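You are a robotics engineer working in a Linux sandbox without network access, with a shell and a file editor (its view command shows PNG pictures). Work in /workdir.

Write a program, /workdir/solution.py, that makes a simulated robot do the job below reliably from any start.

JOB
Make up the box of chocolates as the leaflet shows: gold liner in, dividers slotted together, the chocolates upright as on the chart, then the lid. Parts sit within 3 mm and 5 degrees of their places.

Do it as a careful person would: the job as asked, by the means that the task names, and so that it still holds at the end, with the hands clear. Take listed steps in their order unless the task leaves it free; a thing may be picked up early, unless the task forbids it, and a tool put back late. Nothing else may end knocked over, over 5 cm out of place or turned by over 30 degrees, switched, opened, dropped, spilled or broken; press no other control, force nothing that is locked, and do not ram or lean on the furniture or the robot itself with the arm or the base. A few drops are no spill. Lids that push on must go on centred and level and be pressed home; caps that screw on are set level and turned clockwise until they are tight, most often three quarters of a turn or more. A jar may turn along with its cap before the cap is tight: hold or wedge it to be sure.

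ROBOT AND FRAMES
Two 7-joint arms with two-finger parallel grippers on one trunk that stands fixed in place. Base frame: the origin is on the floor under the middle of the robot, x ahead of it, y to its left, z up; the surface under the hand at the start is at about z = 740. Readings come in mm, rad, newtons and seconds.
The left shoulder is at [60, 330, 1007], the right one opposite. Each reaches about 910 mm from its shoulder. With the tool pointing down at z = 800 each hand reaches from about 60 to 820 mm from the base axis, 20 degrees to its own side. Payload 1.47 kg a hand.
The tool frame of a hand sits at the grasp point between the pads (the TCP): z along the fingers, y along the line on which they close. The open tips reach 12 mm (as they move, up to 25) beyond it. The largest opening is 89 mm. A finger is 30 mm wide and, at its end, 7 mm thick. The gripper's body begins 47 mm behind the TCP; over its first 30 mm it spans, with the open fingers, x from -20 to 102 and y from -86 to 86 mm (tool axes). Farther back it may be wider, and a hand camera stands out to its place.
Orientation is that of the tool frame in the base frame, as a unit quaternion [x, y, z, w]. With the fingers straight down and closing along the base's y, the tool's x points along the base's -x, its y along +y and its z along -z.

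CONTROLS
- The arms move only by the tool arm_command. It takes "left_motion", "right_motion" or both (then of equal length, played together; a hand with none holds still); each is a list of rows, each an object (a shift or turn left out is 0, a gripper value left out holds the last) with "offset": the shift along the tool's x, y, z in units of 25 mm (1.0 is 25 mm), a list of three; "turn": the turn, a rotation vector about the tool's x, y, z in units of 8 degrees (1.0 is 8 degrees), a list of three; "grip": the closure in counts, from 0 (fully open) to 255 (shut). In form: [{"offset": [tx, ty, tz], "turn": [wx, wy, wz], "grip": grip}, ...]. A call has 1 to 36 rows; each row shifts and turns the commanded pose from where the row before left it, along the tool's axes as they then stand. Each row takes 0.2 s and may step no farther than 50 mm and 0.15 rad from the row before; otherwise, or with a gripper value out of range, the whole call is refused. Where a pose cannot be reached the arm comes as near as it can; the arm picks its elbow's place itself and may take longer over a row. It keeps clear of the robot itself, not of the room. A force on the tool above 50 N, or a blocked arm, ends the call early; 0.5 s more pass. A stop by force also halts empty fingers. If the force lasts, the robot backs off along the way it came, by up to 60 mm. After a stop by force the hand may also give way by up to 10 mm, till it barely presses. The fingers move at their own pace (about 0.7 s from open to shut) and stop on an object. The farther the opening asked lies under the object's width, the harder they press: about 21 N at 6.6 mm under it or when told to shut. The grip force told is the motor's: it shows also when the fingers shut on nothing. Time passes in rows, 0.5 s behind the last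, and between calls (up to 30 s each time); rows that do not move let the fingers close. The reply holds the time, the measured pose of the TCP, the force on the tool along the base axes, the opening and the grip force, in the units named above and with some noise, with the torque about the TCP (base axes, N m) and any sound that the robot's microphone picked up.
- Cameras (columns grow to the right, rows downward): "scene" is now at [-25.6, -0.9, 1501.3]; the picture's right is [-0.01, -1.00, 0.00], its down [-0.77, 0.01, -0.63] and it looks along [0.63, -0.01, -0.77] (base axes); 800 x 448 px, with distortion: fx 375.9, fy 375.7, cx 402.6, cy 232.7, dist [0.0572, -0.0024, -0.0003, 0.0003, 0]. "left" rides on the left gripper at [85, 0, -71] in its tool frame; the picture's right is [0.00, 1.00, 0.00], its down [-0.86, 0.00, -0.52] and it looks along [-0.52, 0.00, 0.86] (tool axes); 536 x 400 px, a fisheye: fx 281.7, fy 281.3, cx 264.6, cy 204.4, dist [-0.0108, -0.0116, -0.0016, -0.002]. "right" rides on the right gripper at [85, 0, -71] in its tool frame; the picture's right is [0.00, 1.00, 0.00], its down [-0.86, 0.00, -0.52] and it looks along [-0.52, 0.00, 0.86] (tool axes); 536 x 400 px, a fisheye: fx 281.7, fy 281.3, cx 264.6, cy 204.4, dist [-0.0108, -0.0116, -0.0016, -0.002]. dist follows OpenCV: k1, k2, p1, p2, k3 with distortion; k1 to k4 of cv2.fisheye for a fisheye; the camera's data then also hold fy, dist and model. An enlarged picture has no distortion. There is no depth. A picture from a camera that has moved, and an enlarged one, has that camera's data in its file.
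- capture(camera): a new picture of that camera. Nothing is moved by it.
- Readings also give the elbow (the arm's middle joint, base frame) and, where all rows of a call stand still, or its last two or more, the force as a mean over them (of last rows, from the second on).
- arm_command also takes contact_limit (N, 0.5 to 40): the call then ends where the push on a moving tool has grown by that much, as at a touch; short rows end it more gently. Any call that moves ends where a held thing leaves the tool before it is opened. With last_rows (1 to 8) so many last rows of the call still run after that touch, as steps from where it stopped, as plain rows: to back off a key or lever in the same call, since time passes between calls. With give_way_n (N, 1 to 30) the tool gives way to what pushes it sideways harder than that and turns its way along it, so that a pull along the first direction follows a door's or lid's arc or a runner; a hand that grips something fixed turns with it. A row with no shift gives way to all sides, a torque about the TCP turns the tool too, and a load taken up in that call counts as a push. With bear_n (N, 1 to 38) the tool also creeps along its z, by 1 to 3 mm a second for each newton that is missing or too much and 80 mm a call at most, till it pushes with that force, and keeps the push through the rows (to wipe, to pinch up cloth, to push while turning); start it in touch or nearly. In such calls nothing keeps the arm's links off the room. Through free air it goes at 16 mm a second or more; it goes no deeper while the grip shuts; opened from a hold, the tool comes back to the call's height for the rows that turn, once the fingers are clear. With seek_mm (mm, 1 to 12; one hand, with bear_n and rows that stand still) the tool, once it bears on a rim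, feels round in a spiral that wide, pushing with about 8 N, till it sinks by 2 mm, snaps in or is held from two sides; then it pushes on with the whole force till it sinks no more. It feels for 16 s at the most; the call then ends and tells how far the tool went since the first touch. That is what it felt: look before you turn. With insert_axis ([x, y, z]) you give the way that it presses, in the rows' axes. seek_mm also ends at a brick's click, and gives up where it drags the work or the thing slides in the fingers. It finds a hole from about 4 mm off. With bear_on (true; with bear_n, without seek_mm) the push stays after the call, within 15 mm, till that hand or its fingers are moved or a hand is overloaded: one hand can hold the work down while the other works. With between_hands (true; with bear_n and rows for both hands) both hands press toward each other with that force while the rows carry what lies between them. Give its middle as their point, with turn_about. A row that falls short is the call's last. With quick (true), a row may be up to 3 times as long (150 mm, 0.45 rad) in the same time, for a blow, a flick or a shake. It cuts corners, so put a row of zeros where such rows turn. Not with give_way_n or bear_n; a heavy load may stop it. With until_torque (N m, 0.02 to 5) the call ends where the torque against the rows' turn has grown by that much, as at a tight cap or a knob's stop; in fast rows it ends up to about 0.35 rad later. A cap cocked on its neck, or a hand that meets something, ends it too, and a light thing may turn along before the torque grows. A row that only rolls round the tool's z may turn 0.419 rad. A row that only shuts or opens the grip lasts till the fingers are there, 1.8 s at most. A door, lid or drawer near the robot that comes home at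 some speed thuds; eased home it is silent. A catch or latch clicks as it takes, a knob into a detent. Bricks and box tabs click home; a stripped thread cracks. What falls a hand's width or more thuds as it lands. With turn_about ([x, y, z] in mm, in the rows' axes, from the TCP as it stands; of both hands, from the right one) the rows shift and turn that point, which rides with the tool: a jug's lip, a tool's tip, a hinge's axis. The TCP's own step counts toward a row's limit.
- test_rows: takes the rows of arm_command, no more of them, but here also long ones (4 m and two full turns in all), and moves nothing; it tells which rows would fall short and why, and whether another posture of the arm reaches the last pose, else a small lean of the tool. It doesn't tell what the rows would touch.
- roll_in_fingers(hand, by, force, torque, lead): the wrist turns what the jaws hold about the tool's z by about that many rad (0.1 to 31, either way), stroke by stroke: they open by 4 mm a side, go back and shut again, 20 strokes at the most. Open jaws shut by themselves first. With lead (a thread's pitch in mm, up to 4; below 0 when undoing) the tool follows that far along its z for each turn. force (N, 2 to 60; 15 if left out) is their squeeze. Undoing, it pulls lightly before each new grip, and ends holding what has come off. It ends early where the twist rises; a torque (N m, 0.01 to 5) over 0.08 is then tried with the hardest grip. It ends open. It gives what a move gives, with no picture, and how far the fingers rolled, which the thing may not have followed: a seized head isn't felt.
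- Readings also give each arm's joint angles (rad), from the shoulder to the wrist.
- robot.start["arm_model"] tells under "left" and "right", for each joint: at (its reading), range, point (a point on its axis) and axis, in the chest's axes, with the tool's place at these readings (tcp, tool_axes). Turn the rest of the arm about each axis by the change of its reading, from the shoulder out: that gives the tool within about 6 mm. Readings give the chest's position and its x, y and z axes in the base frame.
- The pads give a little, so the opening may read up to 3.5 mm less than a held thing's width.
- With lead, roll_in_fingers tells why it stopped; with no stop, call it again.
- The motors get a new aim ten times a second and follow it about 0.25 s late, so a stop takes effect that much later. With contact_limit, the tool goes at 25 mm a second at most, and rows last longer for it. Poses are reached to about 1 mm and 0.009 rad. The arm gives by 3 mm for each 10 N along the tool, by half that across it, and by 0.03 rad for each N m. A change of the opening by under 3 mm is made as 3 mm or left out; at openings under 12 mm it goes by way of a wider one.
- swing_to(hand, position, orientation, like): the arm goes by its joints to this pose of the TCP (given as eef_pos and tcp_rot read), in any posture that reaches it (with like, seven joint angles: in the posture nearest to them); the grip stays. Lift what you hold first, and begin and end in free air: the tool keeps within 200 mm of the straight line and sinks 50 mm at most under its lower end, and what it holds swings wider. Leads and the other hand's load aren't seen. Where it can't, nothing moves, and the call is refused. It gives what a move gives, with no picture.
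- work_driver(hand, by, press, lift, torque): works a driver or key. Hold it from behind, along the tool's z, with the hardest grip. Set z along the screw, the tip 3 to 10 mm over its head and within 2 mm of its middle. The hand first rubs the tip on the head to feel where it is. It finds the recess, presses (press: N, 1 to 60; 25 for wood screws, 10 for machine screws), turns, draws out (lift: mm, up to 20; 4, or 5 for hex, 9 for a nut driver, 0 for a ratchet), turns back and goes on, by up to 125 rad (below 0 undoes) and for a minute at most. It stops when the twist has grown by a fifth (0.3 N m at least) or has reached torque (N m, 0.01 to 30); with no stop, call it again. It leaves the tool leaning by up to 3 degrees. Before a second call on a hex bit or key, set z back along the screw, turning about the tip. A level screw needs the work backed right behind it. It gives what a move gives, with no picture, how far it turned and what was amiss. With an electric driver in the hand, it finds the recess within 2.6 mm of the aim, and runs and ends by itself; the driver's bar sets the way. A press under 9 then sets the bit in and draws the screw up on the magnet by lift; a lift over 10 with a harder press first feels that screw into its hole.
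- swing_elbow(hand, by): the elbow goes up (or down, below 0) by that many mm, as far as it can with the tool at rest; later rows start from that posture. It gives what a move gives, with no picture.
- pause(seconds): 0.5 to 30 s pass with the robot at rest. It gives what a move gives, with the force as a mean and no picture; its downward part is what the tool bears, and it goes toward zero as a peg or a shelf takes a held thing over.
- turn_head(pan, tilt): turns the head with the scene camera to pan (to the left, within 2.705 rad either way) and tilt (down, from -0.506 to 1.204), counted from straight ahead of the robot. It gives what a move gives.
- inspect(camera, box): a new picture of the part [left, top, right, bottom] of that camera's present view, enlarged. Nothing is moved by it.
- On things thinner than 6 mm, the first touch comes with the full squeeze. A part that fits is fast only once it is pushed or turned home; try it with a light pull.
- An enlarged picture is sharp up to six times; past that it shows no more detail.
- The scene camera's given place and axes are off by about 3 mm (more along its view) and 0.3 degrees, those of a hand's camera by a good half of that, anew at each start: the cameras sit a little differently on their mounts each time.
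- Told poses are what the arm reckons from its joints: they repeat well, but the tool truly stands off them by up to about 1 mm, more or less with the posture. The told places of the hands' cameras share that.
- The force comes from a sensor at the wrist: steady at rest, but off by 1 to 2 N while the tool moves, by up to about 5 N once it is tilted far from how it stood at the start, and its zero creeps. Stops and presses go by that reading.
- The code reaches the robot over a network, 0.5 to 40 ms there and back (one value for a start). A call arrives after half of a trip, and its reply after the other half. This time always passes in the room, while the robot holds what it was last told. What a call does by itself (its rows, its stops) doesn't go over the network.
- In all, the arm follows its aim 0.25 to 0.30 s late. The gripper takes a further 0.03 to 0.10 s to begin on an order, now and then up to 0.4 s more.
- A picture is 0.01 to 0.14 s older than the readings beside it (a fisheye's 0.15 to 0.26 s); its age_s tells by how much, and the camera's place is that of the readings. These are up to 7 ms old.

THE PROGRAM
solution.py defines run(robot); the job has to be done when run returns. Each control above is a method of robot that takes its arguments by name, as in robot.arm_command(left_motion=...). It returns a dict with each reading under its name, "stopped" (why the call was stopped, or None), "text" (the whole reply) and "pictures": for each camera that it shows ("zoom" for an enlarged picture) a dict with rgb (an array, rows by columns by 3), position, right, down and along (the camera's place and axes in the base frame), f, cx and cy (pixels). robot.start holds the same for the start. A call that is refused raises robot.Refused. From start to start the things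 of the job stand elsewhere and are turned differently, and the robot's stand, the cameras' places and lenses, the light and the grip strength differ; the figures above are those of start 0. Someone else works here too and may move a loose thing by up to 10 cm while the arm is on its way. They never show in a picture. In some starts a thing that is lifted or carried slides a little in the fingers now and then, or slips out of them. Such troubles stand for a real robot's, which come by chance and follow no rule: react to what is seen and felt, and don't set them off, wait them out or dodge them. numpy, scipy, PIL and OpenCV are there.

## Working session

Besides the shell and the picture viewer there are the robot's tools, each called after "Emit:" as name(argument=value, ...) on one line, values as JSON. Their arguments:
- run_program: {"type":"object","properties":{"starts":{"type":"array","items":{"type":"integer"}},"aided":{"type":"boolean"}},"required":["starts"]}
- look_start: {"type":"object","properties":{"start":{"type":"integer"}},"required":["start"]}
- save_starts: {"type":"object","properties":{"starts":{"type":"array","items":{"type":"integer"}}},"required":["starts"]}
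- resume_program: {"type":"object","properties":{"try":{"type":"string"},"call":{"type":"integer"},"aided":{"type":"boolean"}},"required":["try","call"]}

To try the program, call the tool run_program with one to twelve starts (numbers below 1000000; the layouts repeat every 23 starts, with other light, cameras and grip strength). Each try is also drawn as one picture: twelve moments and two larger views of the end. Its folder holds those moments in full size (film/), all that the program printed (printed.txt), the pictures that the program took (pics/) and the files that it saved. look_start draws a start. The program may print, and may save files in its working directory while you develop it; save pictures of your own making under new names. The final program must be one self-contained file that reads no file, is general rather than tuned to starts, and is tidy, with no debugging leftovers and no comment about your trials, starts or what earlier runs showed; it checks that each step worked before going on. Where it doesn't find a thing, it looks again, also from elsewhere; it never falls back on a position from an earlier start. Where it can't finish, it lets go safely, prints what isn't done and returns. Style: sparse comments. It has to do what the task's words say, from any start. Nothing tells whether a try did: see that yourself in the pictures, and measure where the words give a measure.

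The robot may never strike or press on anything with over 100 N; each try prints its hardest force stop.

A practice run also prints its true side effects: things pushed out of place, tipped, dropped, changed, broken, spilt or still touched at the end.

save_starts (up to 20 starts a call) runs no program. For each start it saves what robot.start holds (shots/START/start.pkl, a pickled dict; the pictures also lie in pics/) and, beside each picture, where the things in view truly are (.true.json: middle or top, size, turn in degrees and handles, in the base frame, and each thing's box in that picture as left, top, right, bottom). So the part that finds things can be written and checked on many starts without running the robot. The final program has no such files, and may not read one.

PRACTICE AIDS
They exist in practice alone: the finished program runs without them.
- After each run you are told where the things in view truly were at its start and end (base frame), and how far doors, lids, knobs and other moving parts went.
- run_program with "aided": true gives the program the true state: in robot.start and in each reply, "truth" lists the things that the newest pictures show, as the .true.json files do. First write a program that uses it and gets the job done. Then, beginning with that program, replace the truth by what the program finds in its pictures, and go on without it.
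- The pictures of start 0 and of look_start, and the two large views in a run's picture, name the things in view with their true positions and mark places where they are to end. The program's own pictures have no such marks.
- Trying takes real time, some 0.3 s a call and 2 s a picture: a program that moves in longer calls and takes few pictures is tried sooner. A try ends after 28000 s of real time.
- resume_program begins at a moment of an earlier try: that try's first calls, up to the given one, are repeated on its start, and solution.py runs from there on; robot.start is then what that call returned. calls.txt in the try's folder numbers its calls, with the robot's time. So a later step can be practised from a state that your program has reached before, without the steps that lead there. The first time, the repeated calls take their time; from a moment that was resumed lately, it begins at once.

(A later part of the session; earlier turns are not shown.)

```bash
cd /workdir; cat src/b_table.py src/c_arm.py
```

```text
# ---------------------------------------------------------------- the table, seen from the head

def band(value, lo, hi, soft=0.06):
    return np.clip(np.minimum(value - lo, hi - value) / soft + 0.5, 0, 1)


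def match(image, pattern, reach, yaws):
    """Where and at what yaw a pattern (a function of its own x and y) lies best on a map."""
    image = cv2.resize(np.float32(image), None, fx=0.5, fy=0.5, interpolation=cv2.INTER_AREA)
    u, v = np.mgrid[-reach:reach + 1:4, -reach:reach + 1:4]
    best = (-np.inf,)
    for yaw in yaws:
        kernel = np.float32(pattern(u * np.cos(yaw) + v * np.sin(yaw), v * np.cos(yaw) - u * np.sin(yaw)))
        response = cv2.filter2D(image, -1, kernel / np.maximum(kernel, 0).sum(), borderType=cv2.BORDER_CONSTANT)
        i, j = np.unravel_index(response.argmax(), response.shape)
        best = max(best, (response[i, j], i, j, yaw))
    return MAP[2 * best[1], 2 * best[2]] + [1, 1, 0], best[3], best[0]


def oblong(length, width, border):
    def pattern(x, y):
        beyond = np.maximum(abs(x) - length / 2, abs(y) - width / 2)
        return np.where(beyond < 0, 1.0, -1.5 * (beyond < border))
    return pattern


def ribboned(x, y):
    return np.where(np.minimum(abs(x), abs(y)) < 4.5, -5.0, 1.0) * (abs(x) < 88) * (abs(y) < 66)


def barred(count):
    def pattern(x, y):
        bars = np.cos((y / 15 + count - 1) * np.pi) * (abs(y) < 15 * count + 8)
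        return (bars - 0.3 * (abs(abs(y) - 15 * count - 15) < 6)) * (abs(x) < 60)
    return pattern


def smooth(image, mm):
    return cv2.GaussianBlur(np.float32(image), (0, 0), mm / CELL)


class Survey:
    """A map of the table made from enlarged pictures of the head's camera."""

    def __init__(self, views):
        self.views, self.eye = views, views[0].place
        self.rgb, best = np.zeros(MAP.shape, np.float32), np.zeros(MAP.shape[:2])
        for view in views:
            uv = view.project(MAP)
            margin = np.minimum(uv, view.size - 1 - uv).min(-1)
            rgb, shared = view.sample(uv, cv2.GaussianBlur(view.rgb, (0, 0), 1.0)), (margin > 0) & (best > 0)
            if shared.sum() > 100:
                rgb *= np.median((self.rgb[shared] + 1) / (rgb[shared] + 1), 0)
            self.rgb[margin > best], best = rgb[margin > best], np.maximum(best, margin)
        self.colours = hues(self.rgb)
        self.colours -= np.median(self.colours[(best > 0) & (abs(self.colours[..., :2]).max(-1) < 0.25)], 0)
        self.red, self.yellow, self.light = np.moveaxis(self.colours, -1, 0)
        self.grey = band(self.red, -0.17, 0.11) * band(self.yellow, -0.25, 0.19)
        self.open = best > 12

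    def seen_at(self, point, z):
        """The place of something at height z that shows at this point of the map."""
        return self.eye + (point - self.eye) * (z - self.eye[2]) / (point[2] - self.eye[2])

    def on_map(self, point):
        return self.seen_at(point, MAP[0, 0, 2])

    def covered(self, things, grow=0.0):
        mask = np.zeros(MAP[::2, ::2].shape[:2], bool)
        for thing in things:
            outline = apply(thing.pose, corners(thing.shape.lo - grow, thing.shape.hi + grow))
            outline = self.eye + (outline - self.eye) * (MAP[0, 0, 2] - self.eye[2]) / (outline[:, 2:] - self.eye[2])
            outline = np.int32(np.rint((outline[:, 1::-1] - MAP[0, 0, 1::-1]) / CELL / 2))
            mask |= cv2.fillConvexPoly(np.zeros(mask.shape, np.uint8), cv2.convexHull(outline), 1) > 0
        return mask.repeat(2, 0).repeat(2, 1)

    def find_board(self):
        wood = band(self.red, 0.09, 0.36) * band(self.yellow, 0.17, 0.55)
        point, yaw, score = match(wood - self.grey, oblong(344, 860, 24), 520, np.radians(np.arange(-9, 10, 1.5)))
        if score < 0.5:
            raise Trouble("the wooden board doesn't show")
        T = pose(self.seen_at(point, TABLE + 6) - 6 * Z, yaw * Z)
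        return fit(self.views, BOARD, T, [4, 4, 4, 0.005, 0.005, 0.01])[0]

    def furnish(self, board):
        """Adds the board, the chart on it and the leaflet that leans behind it."""
        self.board, self.leaflet = Thing(BOARD, board), Thing(LEAFLET, board @ pose(184 * X, 0.58 * Y))
        self.ground = np.maximum(self.board.top(), TABLE)
        paper = self.grey * ndimage.binary_erosion(self.covered([self.board]), iterations=4)
        point, yaw, score = match(paper, oblong(*(CHART.hi - CHART.lo)[:2], 10), 128, np.radians(np.arange(0, 180, 3)))
        if score > 0.3:
            self.ground = np.maximum(self.ground, Thing(CHART, pose(self.seen_at(point, TABLE + 10), yaw * Z)).top())
        self.open &= ~self.covered([Thing(LEAFLET, self.leaflet.pose @ pose(35 * Z))])

    def clutter(self, things):
        """A map of heights for all that is neither bare table nor one of the things."""
        other = (smooth(self.grey, 2) < 0.5) & ~self.covered([self.board, self.leaflet], 8) & ~self.covered(things, 8)
        other = ndimage.grey_opening(ndimage.grey_closing(other | ~self.open & ~self.covered([self.leaflet]), 9), 5)
        depth = CELL * ndimage.distance_transform_edt(other)
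        return np.maximum.reduce([self.ground, self.leaflet.top(), other * (TABLE + np.minimum(10 + 1.5 * depth, 45))])

    def rests(self, shape, point, yaw, ground):
        """The poses in which a flat-bottomed thing may lie there; over an edge it may tip or not."""
        spots = np.stack(np.meshgrid(*[np.linspace(shape.lo[i], shape.hi[i], 25) for i in (0, 1)], 0), -1).reshape(-1, 3)
        ground, planes = ground[cells(apply(pose(point, yaw * Z), spots))], []
        for weight in (0 * X, 25 * X, -25 * X, 25 * Y, -25 * Y):
            plane = optimize.linprog(weight + Z, -(spots + Z), -ground, bounds=(None, None)).x
            if all(abs(plane - other)[:2].max() > 0.02 for other in planes):
                planes.append(plane)
        return [pose([*point[:2], c], yaw * Z) @ pose(turn=[b, -a, 0]) for a, b, c in planes]

    def find(self, shape, beside=(), over=()):
        """The pose of the box, the liner or the lid, which may lie over other things; None if it doesn't show."""
        if shape is LINER:
            image = band(self.yellow, 0.6, 2, 0.12) * band(self.red, 0.08, 0.55)
        else:
            image = band(self.red, 0.72, 2, 0.2)
        if shape is BOX:
            image = ndimage.grey_opening(image, 9) - 2 * (ndimage.grey_closing(image, 17) - image)
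        size = shape.hi - shape.lo
        pattern = ribboned if shape is LID else oblong(size[0] + 4, size[1] + 4, 12)
        point, yaw, score = match(image * self.open * ~self.covered(beside), pattern, 132, np.radians(np.arange(0, 180, 3)))
        fits, rise = [], 20 if shape is LID else size[2] / 2
        for ground in [self.ground] + [np.maximum(self.ground, thing.top()) for thing in over]:
            for T in self.rests(shape, self.seen_at(point, TABLE + 6 + rise), yaw, ground):
                T[:2, 3] = self.seen_at(point, T[2, 3] + rise)[:2]
                fits.append(fit(self.views, shape, T, [4, 4, 0.5, 0.006, 0.006, 0.04]))
        T, quality = max(fits, key=lambda result: result[1])
        if quality < 0.6:
            fits.append(sure_fit(self.views, shape, T, [3, 3, 2, 0.04, 0.04, 0.03]))
        T, quality = max(fits, key=lambda result: result[1])
        return T if score > 0.35 and quality > 0.5 else None

    def find_rack(self, count=3, beside=()):
        """The pose amid the so many pink dividers in the rack; the white ones lie along its y."""
        pink = band(self.red, 0.33, 0.85, 0.1) * band(self.yellow, -0.4, 0.12, 0.1)
        point, yaw, score = match(pink * self.open * ~self.covered(beside), barred(count), 92, np.radians(np.arange(0, 180, 3)))
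        line = np.outer(np.arange(-78, 79, 2), X) + 60 * Y
        T = min((pose(point, turn * Z) for turn in (yaw, yaw + np.pi)), key=lambda T: self.yellow[cells(apply(T, line))].mean())
        T[:3, 3] = self.seen_at(point, self.ground[cells(point)] + 17) - 12 * Z
        return T if score > 0.4 else None

    def changes(self, before, gone, near):
        """Places, yaws and scores of straight edges that are new since a divider was taken from its place."""
        def edges(image):
            return np.linalg.norm(np.gradient(smooth(image, 1.5), axis=(0, 1)), axis=(0, -1))

        def line(x, y):
            return np.exp(-y * y / 8) * np.where(abs(x) < half, 1.0, -1.0 * (abs(x) < half + 12))

        now, half = np.log(self.rgb + 12), gone.shape.hi[0]
        change = np.minimum(edges(now), edges(now - np.log(before.rgb + 12)))
        change = change / (change + 0.06) * self.open * ~self.covered([gone], 4) * (np.linalg.norm(MAP - near, axis=-1) < 330)
        for _ in range(3):
            point, yaw, score = match(change, line, 100, np.radians(np.arange(0, 180, 2)))
            yield point, yaw, score
            change *= ~self.covered([Thing(Shape([((-half, -22, 0), (half, 22, 1))]), pose(point, yaw * Z))])

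    def blobs(self, things):
        """Places where a patch of a chocolate's colour and size has a dark cup on its near side."""
        coarse = np.uint8(np.clip(self.light[::2, ::2] * 70 + 128, 0, 255))
        light = self.light - (cv2.medianBlur(coarse, 15).repeat(2, 0).repeat(2, 1) - 128.0) / 70
        dark = np.clip(-2 * light - 0.4, 0, 1) * band(self.red, -0.1, 0.6, 0.2)
        cup = smooth(dark, 3)[cells(MAP + 17 * unit((self.eye - MAP) * [1, 1, 0]))]
        cup *= self.open & ~self.covered(things, 1)
        found, places = [], []
        for kind, ((middle, spread), _) in DOMES.items():
            like = np.exp(-0.5 * (((self.colours[..., :2] + 0.05 - middle[:2]) / np.add(spread[:2], 0.08)) ** 2).sum(-1))
            like = smooth(like * (dark if kind == 'dark' else band(light, -0.05 if kind == 'white' else -0.6, 2, 0.4)), 6)
            value = cup * (like - (0.3 if kind == 'white' else 0.7) * smooth(like, 17))
            peaks = (value == ndimage.maximum_filter(value, 11)) & (value > 0.03)
            found += sorted(zip(value[peaks], map(tuple, MAP[peaks])), reverse=True)[:20]
        for _, point in sorted(found, reverse=True):
            if all(np.linalg.norm(point - other) > 9 for other in places):
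                places.append(np.array(point))
        return places

    def find_chocolates(self, things):
        fits = []
        for point in self.blobs(things):
            centre = self.seen_at(point, self.ground[cells(point)] + 14) - 3.5 * Z
            view = max(self.views, key=lambda v: np.minimum(v.project(centre), v.size - v.project(centre)).min())
            fits.append(fit_chocolate([view], centre, [3, 3, 0.5], Z, 0.15, 200))
        return [Chocolate(sweet.place, Z, sweet.kind) for sweet in distinct(fits, 2.9, self.eye)]


# ---------------------------------------------------------------- arms

HOME_POSTURE = [-0.67, -0.6, 0, 2.47, 0, 1.25, 0]


def tool_down(p, yaw):
    """Fingers straight down, with the tool's x (the camera's side) along that heading."""
    return pose(p, (yaw + np.pi) * Z) @ DOWN


def row(shift=(0, 0, 0), turn=(0, 0, 0)):
    return {'offset': (np.asarray(shift) / 25).tolist(), 'turn': (np.degrees(turn) / 8).tolist()}


class Arm:
    def __init__(self, robot, side):
        start = robot.start
        self.robot, self.side, self.sign = robot, side, 1 if side == 'left' else -1
        self.shoulder = (np.array(start['chest position'])
                         + np.array(start['arm_model'][side]['point'][0]) @ np.array(start['chest axes']))
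        self.camera = start['pictures'][side]
        self.read(start)
        self.mount = inv(self.tool) @ camera_pose(self.camera)
        self.home = self.join(np.array([300, 520 * self.sign, 1000, 0, 0, 0, 0]))
        self.load, self.grasp, self.hold, self.width = None, None, np.eye(4), 0.0
        self.cramped = False

    def read(self, reply):
        self.tool = pose(reply[self.side + '_eef_pos'], Rotation.from_quat(reply[self.side + '_tcp_rot']).as_matrix())
        self.opening = reply[self.side + '_gripper_width']
        self.squeeze = reply[self.side + '_finger_force']
        self.force = np.array(reply[self.side + '_contact_force'])
        self.joints = reply[self.side + '_joint angles']
        self.wrist = self.sign * self.joints[6]
        self.elbow = np.array(reply[self.side + '_elbow'])

    def bulk(self):
        """Points all over the hand and its load, in the tool's frame."""
        load = [apply(self.hold, skin(self.load.shape.blocks, 7.0))] if self.load else []
        return np.vstack([hand_points(round(self.opening))] + load)

    def outward(self, p):
        return np.arctan2(p[1] - self.shoulder[1], p[0] - self.shoulder[0])

    def stretch(self, T):
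        """Distance from shoulder to wrist that a tool pose needs; the arm is straight at 649 mm."""
        d = T[:3, 3] - 247 * T[:3, 2] - self.shoulder
        along = d @ T[:3, 2]
        return np.hypot(along, np.linalg.norm(d - along * T[:3, 2]) - 76)

    def split(self, T):
        """Place, lean and twist of a tool pose. The twist is 0 with the camera outward and can't pass +-pi."""
        lean = unit(np.cross(-Z, T[:3, 2])) * angle(-Z, T[:3, 2])
        twist = yaw_of(pose(turn=-lean) @ T) - self.outward(T[:3, 3])
        return np.concatenate([T[:3, 3], lean, [(twist + np.pi) % (2 * np.pi) - np.pi]])

    def join(self, v):
        return turned(tool_down(v[:3], self.outward(v) + v[6]), v[3:6], v[:3])

    def reaches(self, T):
        return 170 < self.stretch(T) < 636 and abs(self.split(T)[6]) < 2.8

    def path(self, start, goal, twist, step):
        """Poses from start to goal, a row apart, that keep the wrist within its range."""
        a, b = self.split(start), self.split(goal)
        if abs(a[6]) > 2.4:
            a[6] += 2 * np.pi * round((twist - a[6]) / (2 * np.pi))
        distance, turn = gap(start, goal)
        spin = rotvec(inv(start) @ goal)

        def at(share):
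            T = self.join(a + (b - a) * share)
            return pose(T[:3, 3], (start @ pose(turn=spin * share))[:3, :3]) if turn < 0.5 and distance < 150 else T

        shares = np.linspace(0, 1, 21)
        poses = [at(share) for share in shares]
        rows = np.cumsum([0] + [max(np.divide(gap(A, B), (step, 0.125))) + 1e-6 for A, B in zip(poses, poses[1:])])
        return [at(share) for share in np.interp(np.linspace(0, rows[-1], int(rows[-1]) + 2)[1:], rows, shares)]

    def rows(self, goals, step):
        poses, twist = [self.tool], self.wrist
        for goal in goals:
            if max(np.divide(gap(poses[-1], goal), (0.1, 0.001))) > 1:
                poses += self.path(poses[-1], goal, twist, step) + [goal]
                twist = self.split(goal)[6]
        changes = [inv(A) @ B for A, B in zip(poses, poses[1:])]
        return [row(change[:3, 3], rotvec(change)) for change in changes]

    def holds(self):
        return self.load is not None and abs(self.opening - self.width) < min(2.0, 0.6 * self.width)

    def play(self, rows, watch=True, **limits):
        """Runs the rows; returns why they were stopped, if they were."""
        for i in range(0, len(rows), 36):
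            reply = self.robot.arm_command(**{self.side + '_motion': rows[i:i + 36]}, **limits)
            self.read(reply)
            if self.load:
                self.load.pose = self.tool @ self.hold
                if watch and not self.holds():
                    raise Trouble(f'the {self.load.name} slipped in the fingers')
            if reply['stopped'] or any('out of reach' in key for key in reply):
                break
        return reply['stopped']

    def go(self, *goals, **limits):
        stopped = self.play(self.rows(goals, 30.0 if self.load else 42.0) + [row()] * 3, **limits)
        if stopped:
            raise Trouble(f'the {self.side} arm was stopped: {stopped}')
        if max(np.divide(gap(self.tool, goals[-1]), (6, 0.06))) > 1:
            self.cramped = True
            raise Trouble(f'the {self.side} arm fell short')

    def unwind(self):
        """After leaning far out the wrist may come back turned over, which brings joints to their ends."""
        if self.cramped or (abs(self.joints[4]) > 1.6 and self.joints[5] < 0):
            for _ in range(int((960 - self.tool[2, 3]) / 30)):
                self.play([row(30 * self.tool[2, :3])])
            self.cramped = False
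            self.read(self.robot.swing_to(hand=self.side, position=self.home[:3, 3].tolist(), like=HOME_POSTURE,
                                          orientation=Rotation.from_matrix(self.home[:3, :3]).as_quat().tolist()))
            self.play([row()])

    def raise_elbow(self, sway):
        """Move by move the elbow sags to one side, which brings the shoulder to the end of its range."""
        if abs((self.elbow - self.shoulder) @ heading(self.outward(self.tool[:3, 3]) + np.pi / 2)) > sway:
            self.read(self.robot.swing_elbow(hand=self.side, by=300))

    def trim(self, goal, near=0.6, level=0.007, tries=12):
        """Makes up a small error. A move ends up to half a step (1 mm, half a degree) off along each
        axis, by chance; so the axes that are still off are moved aside and back till they come right."""
        limits = np.broadcast_to(near, 3).tolist() + np.broadcast_to(level, 3).tolist()
        for count in range(tries):
            miss = np.concatenate([goal[:3, 3] - self.tool[:3, 3], rotvec(goal @ inv(self.tool))])
            off = abs(miss) > limits
            if not off.any():
                return True
            aside = off * np.array([1.7, 1.7, 1.7, 0.014, 0.014, 0.014]) * (abs(miss) < 2 * np.array([1, 1, 1, 0.009, 0.009, 0.009]))
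            steps = np.array([aside, off * miss * (0.5 if count else 1) - aside]).reshape(2, 2, 3) @ self.tool[:3, :3]
            if self.play([row(*steps[0]), row(), row(*steps[1]), row()]):
                break
        return False

    def feel(self, way, far, force=2.5, step=2.0):
        """Moves along way till it touches; returns whether it did."""
        count = max(1, int(np.ceil(far / step)))
        return self.play([row(way @ self.tool[:3, :3] * far / count)] * count, contact_limit=force) is not None

    def grip(self, opening):
        self.play([{'grip': int(np.clip(round((89.3 - opening) / 0.352), 0, 255))}, row()])

    def calibrate(self):
        """Finds how the camera really sits, from the outline of the finger tips."""
        shifts = []
        for opening in (89, 30):
            self.grip(opening)
            shape = finger_tips(self.opening)
            views = self.look(apply(self.tool, corners(shape.lo + [-4, -4, 18], shape.hi + 4)))
            for view in views:
                view.screens = []
            seen, quality = fit(views, shape, self.tool, [1.8, 1.8, 1.8, 3e-4, 3e-4, 3e-4])
            if quality > 0.7:
                shifts.append((self.tool[:3, 3] - seen[:3, 3]) @ self.tool[:3, :3])
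        if shifts:
            self.mount = shifted(self.mount, np.mean(shifts, 0))

    def look(self, points):
        """Enlarged pictures of these points from where the hand is."""
        uv = lens(self.camera, apply(inv(self.tool @ self.mount), points))
        centre = np.array([self.camera['cx'], self.camera['cy']])
        first, last = np.maximum(centre - [235, 190], 0), np.minimum(centre + [235, 175], self.camera['rgb'].shape[1::-1])
        lo = np.clip(uv.min(0), first, last - 20)
        hi = np.clip(uv.max(0), lo + 20, last)
        us, vs = [np.linspace(a, b, int((b - a) / 300) + 2).astype(int).tolist() for a, b in zip(lo, hi)]
        views, screens = [], [(gripper(self.opening), self.tool)]
        load = [(self.load.shape, self.load.pose)] if self.load else []
        for left, right in zip(us, us[1:]):
            for top, bottom in zip(vs, vs[1:]):
                picture = self.robot.inspect(camera=self.side, box=[left, top, right, bottom])['pictures']['zoom']
                views.append(View(picture, self.tool @ self.mount, screens + load))
        return views
```

```bash
cd /workdir; cat src/d_grasp.py; cat -n src/e_place.py
```

```text
# ---------------------------------------------------------------- ways to take hold

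class Grasp:
    """A tool pose, how wide to open for it, the width to be felt there and the opening to ask for.
    With sink, the finger tips are meant to end on the ground, within so many mm of the pose."""

    def __init__(self, tool, opening, width, asked, cost, sink=0.0, turn=None):
        self.tool, self.opening, self.width, self.asked, self.cost = tool, opening, width, asked, cost
        self.sink, self.turn, self.arm = sink, turn, None


def pinch(point, along, pitch, width, low, aside=None):
    """The tool pose that grips at point with its pads along a level direction, its fingers pitched toward that
    direction and the lowest corner of their tips `low` mm under the point."""
    aside = np.clip(20 * pitch, -8, 8) if aside is None else aside
    depth = (low - 15 * abs(np.sin(pitch)) + aside * np.sin(pitch)) / np.cos(pitch)
    upright = pose(point, np.stack([along, np.cross(along, Z), -Z], 1))
    return upright @ pose(turn=pitch * Y) @ pose([aside, 0, depth - tip_reach(width)])


def wall_grasps(tray):
    width = 2.8 if tray.shape is BOX else 1.8
    a, b, top = tray.shape.hi - [width / 2, width / 2, 0]
    spots = [((x, s * b, top), X) for s in (-1, 1) for x in (0, -30, 30, -60, 60)]
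    spots += [((s * a, y, top), Y) for s in (-1, 1) for y in (0, -43, 43)]
    for point, along in spots:
        lever = 0.03 * abs(point @ along) + 0.02 * abs(point @ (X + Y - along))
        for pitch in (0, 0.15, 0.3, 0.45, 0.6):
            for side in (-1, 1):
                tool = tray.pose @ pinch(point, side * along, pitch, width, 7.5 + 2 * pitch)
                yield Grasp(tool, 14, width, 0, lever + 3 * pitch)


def face_grasps(T):
    """By its faces at the top edge of a divider, where the fingers will find room in the box."""
    for x in (0, -42, 42):
        for side in (-1, 1):
            for pitch in (0, 0.15, 0.3):
                yield Grasp(T @ pinch(np.array([x, 0, 18]), side * X, pitch, 2, 9.0), 13, 2.0, 0, 10 * pitch + abs(x) / 20)


def strip_grasps(divider):
    """A divider that doesn't stand the right way up is taken from above, across whatever width it offers."""
    T = divider.pose
    if T[2, 2] > 0.9:
        yield from face_grasps(T)
    across = unit(np.cross(Z, T[:3, 0]))
    frame = pose(divider.middle, np.stack([T[:3, 0], across, np.cross(T[:3, 0], across)], 1))
    width, height = abs(frame[:3, 1:3].T @ T[:3, 1:3]) @ [2, 18]
    low, sink = (0.0, 0.0) if width < 10 else (height / 2, 2.8)
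    for x in np.linspace(-1, 1, 11) * (divider.shape.hi[0] + 2):
        for side in (-1, 1):
            for pitch in (0, 0.15, 0.3):
                for spare in (12, 5):
                    cost = 6 + 10 * pitch + abs(abs(x) - 45) / 20 + (spare < 10) + 2 * (abs(x) > divider.shape.hi[0])
                    yield Grasp(frame @ pinch(x * X, side * X, pitch, width, low), max(width + spare, 13), width, 0, cost, sink, 0.0)


def bow_grasps(lid):
    for along, opening, width, asked, cost in ((X, 34, 17.7, 10, 0.0), (Y, 80, 57.0, 53, 1.0)):
        for pitch in (0, 0.1, 0.2, 0.3, 0.4, 0.5, 0.6):
            for side in (-1, 1):
                tool = lid.pose @ pinch(31 * Z, side * along, pitch, width, 7.5, 12 * pitch)
                yield Grasp(tool, opening, width, asked, cost + 3 * pitch)


def sweet_grasps(sweet, level):
    """Straight down and high on the cup, for the box; else any way that brings it nearer and more upright."""
    axis = sweet.pose[:3, 2]
    rim = sweet.place + 1.3 * axis
    low = rim[2] - sweet.place[2] + 8.0
    if sweet.tilt < 0.8:
        for yaw in np.arange(24) * np.pi / 12:
            crooked = 3 * abs(np.cross(heading(yaw), Z) @ axis)
            if level:
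                yield Grasp(pinch(rim, heading(yaw), 0, 26, 3.5), 40, 26.5, 23.5, -10)
            for aside, opening in ((-9, 40), (9, 40), (0, 31), (-9, 31), (9, 31)):
                yield Grasp(pinch(rim, heading(yaw), 0, 26, 4.5, aside), opening, 26.5, 23, crooked + 8 - opening / 10, turn=0.0)
            for pitch in np.arange(0, 1.15, 0.14):
                yield Grasp(pinch(rim, heading(yaw), pitch, 26, low), 42, 26.5, 23, crooked + 2 * pitch, turn=0.0)
        return
    for yaw in np.arange(24) * np.pi / 12:
        width = 26.5 - 5 * (np.cross(heading(yaw), Z) @ axis) ** 2
        for aside in (0, -9, 9):
            yield Grasp(pinch(sweet.place, heading(yaw), 0, 26, 3.5, aside), 36, width, 18, 30 + abs(aside) / 9, turn=0.0)
    pitches = np.arange(-0.5, 1.15, 0.2)
    for yaw in np.arange(0, 2 * np.pi, np.pi / (12 if sweet.tilt > 2.8 else 1)) + np.arctan2(axis[1], axis[0]):
        lean = np.arctan2(axis @ heading(yaw), axis[2])
        for first in pitches:
            for last in pitches:
                left = abs((lean - last + first + np.pi) % (2 * np.pi) - np.pi)
                aside = np.clip(10 * first, -4, 7)
                cost = 4 * max(left, 0.15) + 0.5 * (abs(first) + abs(last))
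                yield Grasp(pinch(rim, heading(yaw), first, 26, low, aside), 42, 26.5, 22, cost, turn=last - first)
     1	
     2	
     3	# ---------------------------------------------------------------- finding, fetching and carrying things
     4	
     5	def lifted(T, level):
     6	    return shifted(T, max(level - T[2, 3], 0) * Z)
     7	
     8	
     9	def room(heights, points):
    10	    return (points[:, 2] - heights[cells(points)]).min()
    11	
    12	
    13	class Workplace:
    14	    """Keeps track of what lies where, and moves the arms among it."""
    15	
    16	    def __init__(self, robot):
    17	        self.robot = robot
    18	        self.arms = [Arm(robot, side) for side in HANDS]
    19	        self.box, self.liner = Thing(BOX, None, 'box'), Thing(LINER, None, 'liner')
    20	        self.lid, self.rack = Thing(LID, None, 'lid'), Thing(RACK, None, 'rack')
    21	        self.dividers = [Thing(shape, None, name + ' divider') for shape, name in 2 * [(LONG, 'long')] + 3 * [(SHORT, 'short')]]
    22	        self.sweets, self.packed, self.racked, self.filled = [], [], list(self.dividers), {}
    23	        self.head, self.head_fix, self.before = None, np.eye(4), None
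    24	        self.mishaps, self.lost_at = 0, np.array([550, 0, TABLE])
    25	        self.survey, self.board, self.fixed = None, None, np.full(MAP.shape[:2], TABLE + 100)
    26	
    27	    @property
    28	    def things(self):
    29	        parts = [self.box, self.liner, self.lid, self.rack, *self.dividers, *self.sweets, *self.filled.values()]
    30	        return [thing for thing in parts if thing.pose is not None]
    31	
    32	    @property
    33	    def base(self):
    34	        """The part that the next one goes into."""
    35	        return self.liner if self.liner in self.packed else self.box
    36	
    37	    def move_base(self, T):
    38	        change = T @ inv(self.base.pose)
    39	        for thing in [self.box, *self.packed, *self.filled.values()]:
    40	            thing.pose = change @ thing.pose
    41	
    42	    def heights(self, margin, without=()):
    43	        tops = [thing.top() for thing in self.things if not self.holder(thing) and thing not in without]
    44	        return ndimage.maximum_filter(np.maximum.reduce([self.fixed] + tops), 2 * round(margin / CELL) + 1)
    45	
    46	    def travel(self, arm, goal, clear=12.0):
    47	        """Up as far as is needed, across and down; the other arm makes way."""
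    48	        for other in self.arms:
    49	            if other is not arm and gap(goal, arm.home)[0] > 1:
    50	                self.park(other)
    51	        if not arm.load:
    52	            arm.raise_elbow(140)
    53	        heights, points = self.heights(12), arm.bulk()
    54	        level = min(arm.tool[2, 3], goal[2, 3])
    55	        while True:
    56	            start, end = lifted(arm.tool, level), lifted(goal, level)
    57	            lack = clear - min(room(heights, apply(T, points)) for T in [start] + arm.path(start, end, arm.wrist, 12))
    58	            if lack <= 0 or level > 1080:
    59	                return arm.go(start, end, goal)
    60	            level += lack + 1
    61	
    62	    def park(self, arm):
    63	        arm.unwind()
    64	        if gap(arm.tool, arm.home)[0] > 10:
    65	            self.travel(arm, arm.home, 30.0)
    66	            arm.raise_elbow(100)
    67	
    68	    def behold(self, arm, points, far, yaw=None, aside=0.0):
    69	        """Pictures of these points from about that far beyond the TCP, and that far to its side."""
    70	        arm.unwind()
    71	        middle, heights = (points.min(0) + points.max(0)) / 2, self.heights(12)
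    72	        yaw = arm.outward(middle) if yaw is None else yaw
    73	        ways = [(pitch, turn) for pitch in np.arange(0, 1.1, 0.15) for turn in np.arange(-np.pi, np.pi, np.pi / 8)]
    74	        for pitch, turn in sorted(ways, key=lambda way: 4 * way[0] + abs(way[1])):
    75	            for side in (1, -1):
    76	                T = tool_down(middle, yaw + turn) @ pose(turn=pitch * Y) @ pose([0.32 * far - 62 - abs(aside) / 3, side * aside, -far])
    77	                if arm.reaches(T) and room(heights, apply(T, arm.bulk())) > 12:
    78	                    self.travel(arm, T)
    79	                    return arm.look(points)
    80	        raise Trouble('there is no place to look from')
    81	
    82	    def nearest(self, point):
    83	        return min(self.arms, key=lambda arm: np.linalg.norm(arm.shoulder - point) + 100 * (arm.load is not None))
    84	
    85	    def look_twice(self, points, far, yaw=None, aside=50):
    86	        arm = self.nearest(points.mean(0))
    87	        return [view for side in (1, -1) for view in self.behold(arm, points, far, yaw, side * aside)]
    88	
    89	    def head_look(self, points):
    90	        uv = lens(self.head, apply(inv(self.head_fix @ camera_pose(self.head)), points))
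    91	        last = np.array(self.head['rgb'].shape[1::-1]) - 1
    92	        box = np.concatenate([np.clip(uv.min(0), 0, last - 10), np.clip(uv.max(0), 10, last)])
    93	        picture = self.robot.inspect(camera='scene', box=box.astype(int).tolist())['pictures']['zoom']
    94	        return View(picture, self.head_fix @ camera_pose(picture))
    95	
    96	    def overview(self):
    97	        for arm in self.arms:
    98	            self.park(arm)
    99	        return [self.head_look(corners((x0, y0, TABLE), (x1, y1, TABLE + 30)))
   100	                for x0, x1 in ((270, 640), (600, 1040)) for y0, y1 in ((170, 590), (-190, 230), (-550, -130))]
   101	
   102	    def begin(self):
   103	        """Brings the three cameras into agreement, by the fingers and by two corners of the board."""
   104	        for arm in self.arms:
   105	            arm.calibrate()
   106	        self.robot.turn_head(pan=0.03 + 0.08 * np.sin(2 * self.mishaps), tilt=0.9)
   107	        self.head = self.robot.capture(camera='scene')['pictures']['scene']
   108	        views = self.overview()
   109	        rough = Survey(views).find_board()
   110	        board = pose([*rough[:2, 3], TABLE], yaw_of(rough) * Z)
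   111	        close = [view for arm in self.arms for view in self.behold(
   112	            arm, apply(board, corners((-200, 300 * arm.sign, 0), (-40, 460 * arm.sign, 8))), 170)]
   113	        exact, quality = fit(close, BOARD, board, [5, 5, 0.3, 0.001, 0.001, 0.008])
   114	        self.board = exact if quality > 0.5 else board
   115	        self.head_fix = self.board @ inv(rough)
   116	        for view in views:
   117	            view.move(self.head_fix)
   118	        self.look_round(views)
   119	
   120	    def look_round(self, views=None):
   121	        """Finds all the parts anew."""
   122	        survey = self.survey = Survey(views or self.overview())
   123	        survey.furnish(self.board)
   124	        for thing in (self.lid, self.liner):
   125	            if thing not in self.packed and not self.holder(thing):
   126	                thing.pose = survey.find(thing.shape, over=[self.base] * (self.base.pose is not None))
   127	        if self.lid not in self.packed and not self.holder(self.box):
   128	            T = survey.find(self.base.shape, beside=[self.lid] * (self.lid.pose is not None))
   129	            if T is not None and self.base.pose is None:
   130	                self.box.pose = T
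   131	            elif T is not None:
   132	                T = min((T, T @ HALF_TURN), key=lambda T: gap(T, self.base.pose)[1]) @ pose((self.base.pose - self.box.pose)[2, 3] * Z)
   133	                if abs(apply(T, self.base.shape.corners) - self.base.outline())[:, :2].max() > 10:
   134	                    self.move_base(T)
   135	        if self.rack.pose is None:
   136	            self.find_rack()
   137	        self.sweets = [sweet for sweet in self.sweets if self.holder(sweet)]
   138	        self.sweets += survey.find_chocolates(self.things)
   139	        self.fixed = survey.clutter(self.things)
   140	
   141	    def find_rack(self):
   142	        pink = [divider for divider in self.racked if divider.shape is SHORT]
   143	        T = self.survey.find_rack(len(pink), self.packed)
   144	        if self.rack.pose is None and T is None:
   145	            self.look_elsewhere(self.rack)
   146	        elif self.rack.pose is None or T is not None and np.linalg.norm(T[:3, 3] - np.mean([d.place for d in pink], 0)) > 10:
   147	            self.rack.pose = T @ pose(15 * (len(pink) - 3) * Y)
   148	        for divider, slot in zip(self.dividers, (2, 3, -1, 0, 1)):
   149	            if divider in self.racked:
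   150	                divider.pose = self.rack.pose @ pose(30 * slot * Y)
   151	
   152	    def look_elsewhere(self, thing):
   153	        """Looks with the hands, from high over each half of the table, for a part that the head doesn't see."""
   154	        for arm in self.arms:
   155	            for ahead in (-120, 40):
   156	                middle = apply(self.board, [ahead, 220 * arm.sign, 0])
   157	                survey = Survey(self.behold(arm, corners(middle - 300 * (X + Y), middle + 300 * (X + Y)), 330))
   158	                survey.ground = self.survey.ground
   159	                thing.pose = survey.find_rack() if thing is self.rack else survey.find(thing.shape)
   160	                if thing.pose is not None:
   161	                    return
   162	        raise Trouble(f"the {thing.name} doesn't show")
   163	
   164	    def scan(self, views, middle, reach):
   165	        """The chocolates that a hand's pictures show within reach (x, y) of a point."""
   166	        heights, eye, fits = self.heights(6, self.sweets), np.mean([view.place for view in views], 0), []
   167	        for x in np.arange(-reach[0], reach[0] + 1, 15):
   168	            for y in np.arange(-reach[1], reach[1] + 1, 15):
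   169	                point = middle + [x, y, 0]
   170	                point[2] = min(heights[cells(point)], TABLE + 36) + HEIGHT / 2
   171	                fits.append(fit_chocolate(views, point, [4, 4, 4], count=80))
   172	        return distinct([fit_chocolate(views, sweet.place, [2, 2, 3]) for sweet in distinct(fits, 1.2, eye)], 2.6, eye)
   173	
   174	    def holder(self, thing):
   175	        return next((arm for arm in self.arms if arm.load is thing), None)
   176	
   177	    def recover(self):
   178	        """Draws the hands back, with what they still hold, and looks at the table again."""
   179	        for arm in self.arms:
   180	            arm.play([row(), row()], watch=False)
   181	            if arm.load and not arm.holds():
   182	                self.lost_at, arm.load.pose, arm.load = arm.load.middle, None, None
   183	            if not arm.load:
   184	                arm.grip(max(arm.opening + 3, 13))
   185	            arm.unwind()
   186	            arm.go(lifted(arm.tool, min(arm.tool[2, 3] + 50, 850)))
   187	        if self.board is not None:
   188	            self.look_round()
   189	
   190	    def covers(self, thing):
   191	        """The things near one that may hide some of it."""
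   192	        return [(other.shape, other.pose, 0.3) for other in self.things
   193	                if other is not thing and not self.holder(other) and np.linalg.norm(other.place - thing.place) < 170]
   194	
   195	    def ground_under(self, thing):
   196	        return self.survey.ground[cells(apply(thing.pose, skin([(thing.shape.lo - 3, thing.shape.hi + 3)], 5.0)))]
   197	
   198	    def is_level(self, thing):
   199	        """Whether a thing rests on even ground."""
   200	        ground = self.ground_under(thing)
   201	        return np.ptp(ground) < 1 and thing.place[2] + thing.shape.lo[2] < ground.max() + 6
   202	
   203	    def locate(self, thing, views, unsure):
   204	        """Fits a loose thing to a hand's pictures, starting within about `unsure` mm of it."""
   205	        level = self.is_level(thing)
   206	        if thing.shape is SWEET:
   207	            found = fit_chocolate(views, thing.place, [unsure, unsure, 0.7 if level else 2.0])
   208	            if found.quality < 2.6:
   209	                found = max([found] + self.scan(views, thing.place, (15, 15)), key=lambda sweet: sweet.quality)
   210	            if found.quality < 2.0:
   211	                raise Trouble('a chocolate is not where it was')
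   212	            thing.pose, thing.kind = found.pose, found.kind
   213	            lowest = self.ground_under(thing).min() + HEIGHT / 2
   214	            sunk = views[-1].at_height(views[-1].project(thing.place), lowest)
   215	            if thing.tilt < 0.8 and self.is_level(thing):
   216	                thing.pose = fit_chocolate(views, sunk, [1, 1, 0.05], Z, 0.01).pose
   217	            elif thing.place[2] < lowest:
   218	                thing.pose = fit_chocolate(views, sunk, [1, 1, 0.05], thing.pose[:3, 2], 0.1).pose
   219	            return
   220	        if thing in self.dividers:
   221	            spread = [1.5 * unsure, unsure, 0.3, 0.02, 0.003, 0.006 * unsure] if thing.tilt < 0.05 else [1.5, 1, 1, 0.05, 0.008, 0.008]
   222	        else:
   223	            spread = [unsure, unsure] + ([1.0, 0.003, 0.003] if level else [1.5, 0.02, 0.02]) + [0.01 * unsure]
   224	        T, quality = sure_fit(views, thing.shape, thing.pose, spread, self.covers(thing))
   225	        if quality < 0.8 and thing not in self.dividers:
   226	            askew = sure_fit(views, thing.shape, thing.pose, [3, 3, 3, 0.04, 0.04, 0.03], self.covers(thing))
   227	            T, quality = max((T, quality), askew, key=lambda result: result[1])
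   228	        if quality < 0.65:
   229	            raise Trouble(f'the {thing.name} is not where it was')
   230	        if thing in self.racked:
   231	            change = turned(pose((T - thing.pose)[:3, 3] * [1, 1, 0]), yaw_of(T @ inv(thing.pose)) * Z, T[:3, 3])
   232	            for other in [self.rack, *self.racked]:
   233	                other.pose = change @ other.pose
   234	        thing.pose = T
   235	
   236	    def whim(self, grasp):
   237	        """After repeated mishaps other grasps get their turn."""
   238	        return max(self.mishaps - 1, 0) * np.sin(2.4 * self.mishaps + 2 * yaw_of(grasp.tool) + grasp.tool[:2, 3].sum() / 30)
   239	
   240	    def choose(self, thing):
   241	        """The best grasp that an arm reaches with room to spare."""
   242	        if thing.shape is SWEET:
   243	            grasps = sweet_grasps(thing, self.is_level(thing) and thing.tilt < 0.1)
   244	        else:
   245	            grasps = {BOX: wall_grasps, LINER: wall_grasps, LID: bow_grasps}.get(thing.shape, strip_grasps)(thing)
   246	        options = []
   247	        for grasp in grasps:
   248	            for arm in self.arms:
   249	                stretch = max(arm.stretch(grasp.tool), arm.stretch(shifted(grasp.tool, 45 * Z)))
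   250	                if stretch < 632 and arm.reaches(grasp.tool):
   251	                    cost = grasp.cost + 0.3 * abs(arm.split(grasp.tool)[6]) + stretch / 400 + max(stretch - 610, 0) / 40
   252	                    cost += self.whim(grasp) - 0.4 * (gap(arm.tool, grasp.tool)[0] < 200)
   253	                    options.append((cost, len(options), arm, grasp))
   254	        tight, wide = self.heights(2, [thing]), self.heights(8, [thing])
   255	        best = (np.inf, None, None)
   256	        for cost, _, arm, grasp in sorted(options):
   257	            if cost > best[0]:
   258	                break
   259	            points = apply(grasp.tool, hand_points(grasp.opening))
   260	            cost += 1.5 * (room(wide, points) < 0.5 - grasp.sink)
   261	            if cost < best[0] and room(tight, points) > 0.5 - grasp.sink:
   262	                best = (cost, arm, grasp)
   263	        if best[1] is None:
   264	            raise Trouble(f'no hand can take the {thing.name}')
   265	        best[2].arm = best[1]
   266	        return best[2]
   267	
   268	    def pick(self, thing):
   269	        """Looks at a thing, takes it and lifts it; returns the grasp."""
   270	        if self.holder(thing):
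   271	            return self.holder(thing).grasp
   272	        if thing.pose is None:
   273	            self.look_elsewhere(thing)
   274	        grasp = self.choose(thing)
   275	        far, aside = (75, 60) if thing.shape is SWEET or thing in self.dividers else (120, 0)
   276	        views = self.behold(grasp.arm, thing.outline(24), far, yaw_of(grasp.tool), aside)
   277	        self.locate(thing, views, 3.0)
   278	        grasp = self.choose(thing)
   279	        for _ in range(4):
   280	            arm, above = grasp.arm, shifted(grasp.tool, 45 * Z)
   281	            arm.grip(grasp.opening)
   282	            self.travel(arm, above)
   283	            latest = arm.look(thing.outline(16 if thing.shape is SWEET else 6))
   284	            before = thing.pose
   285	            self.locate(thing, latest, 1.5)
   286	            views = latest + views * bool(np.linalg.norm(thing.place - before[:3, 3]) < 7)
   287	            if aside and thing not in self.racked and len(views) > len(latest):
   288	                self.locate(thing, views, 1.0)
   289	            grasp = self.choose(thing)
   290	            distance, turn = gap(shifted(grasp.tool, 45 * Z), above)
   291	            if grasp.arm is arm and distance < 8 and turn < 0.3:
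   292	                break
   293	        arm = grasp.arm
   294	        arm.grip(grasp.opening)
   295	        self.travel(arm, shifted(grasp.tool, 25 * Z), 0.0)
   296	        arm.trim(shifted(grasp.tool, 25 * Z), 0.7)
   297	        touched = arm.feel(-Z, arm.tool[2, 3] - grasp.tool[2, 3] + 2 * grasp.sink, 2.5 if grasp.sink else 5.0)
   298	        if arm.tool[2, 3] - grasp.tool[2, 3] > 2.5:
   299	            raise Trouble(f'the fingers met something at the {thing.name}')
   300	        if touched and grasp.sink:
   301	            arm.play([row()] * 4 + [{'grip': 255}, row()], bear_n=4)
   302	        self.close_on(arm, thing, grasp)
   303	        arm.go(shifted(arm.tool, 20 * Z))
   304	        return grasp
   305	
   306	    def close_on(self, arm, thing, grasp):
   307	        self.racked = [divider for divider in self.racked if divider is not thing]
   308	        arm.grip(grasp.asked)
   309	        least = 1.0 if thing in self.dividers else max(0.5 * grasp.width, grasp.asked + 1)
   310	        if not least < arm.opening < 1.1 * grasp.width + 1.5 + grasp.sink:
   311	            raise Trouble(f'the {thing.name} is not in the fingers')
   312	        miss = inv(arm.tool) @ grasp.tool
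   313	        arm.hold = pose(miss[:3, 3] * [1, 0, 1], rotvec(miss) * Y) @ inv(grasp.tool) @ thing.pose
   314	        arm.load, arm.grasp, arm.width = thing, grasp, arm.opening
   315	
   316	    def let_go(self, arm, opening=13):
   317	        arm.load = None
   318	        arm.grip(max(arm.opening + 7, opening))
   319	        arm.go(shifted(arm.tool, 40 * Z))
   320	
   321	    def see_load(self, arm, views):
   322	        """Finds how the load sits in the fingers; it may have slid."""
   323	        thing = arm.load
   324	        for view in views:
   325	            view.screens = view.screens[:1]
   326	        if thing.shape is SWEET:
   327	            found = fit_chocolate(views, thing.place, [0.15, 0.15, 1.5], thing.pose[:3, 2], 0.03)
   328	            T = found.pose if found.quality > 1.5 else thing.pose
   329	        else:
   330	            spread = [1.5, 0.4, 1.0, 0.04, 0.02, 0.008]
   331	            if thing in self.dividers:
   332	                spread = [3.0, 0.15, 1.0, 0.002, 0.005, 0.002] if arm.opening < 6 else [1.5, 0.2, 0.7, 0.04, 0.02, 0.002]
   333	            T, quality = sure_fit(views, thing.shape, thing.pose, spread, (), arm.tool @ pose(20 * Z))
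   334	            if quality < 0.45:
   335	                raise Trouble(f"the {thing.name} doesn't show in the fingers")
   336	        thing.pose, arm.hold = T, inv(arm.tool) @ T
   337	
   338	    def see_base(self, views, unsure=1.0):
   339	        base = self.base
   340	        tilt = [min(unsure, 1.0), 0.002, 0.002] if self.is_level(self.box) else [1.0, 0.01, 0.01]
   341	        T, quality = sure_fit(views, base.shape, base.pose, [unsure, unsure, *tilt, 0.01 * unsure], self.covers(base))
   342	        if quality < 0.65:
   343	            raise Trouble('the box is not where it was')
   344	        self.move_base(T)
   345	
   346	    def free_spots(self, size, without):
   347	        """Points of the map with even, empty ground that far round them (x, y)."""
   348	        heights, window = self.heights(0, [without]), (np.array(size) // CELL * 2 + 1).astype(int)
   349	        even = ndimage.maximum_filter(heights, window) - ndimage.minimum_filter(self.survey.ground, window) < 0.5
   350	        spots = np.dstack([MAP[..., :2], self.survey.ground])[::3, ::3][even[::3, ::3]]
   351	        return spots, np.max([np.linalg.norm((spots - arm.shoulder)[:, :2], axis=1) for arm in self.arms], 0)
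```

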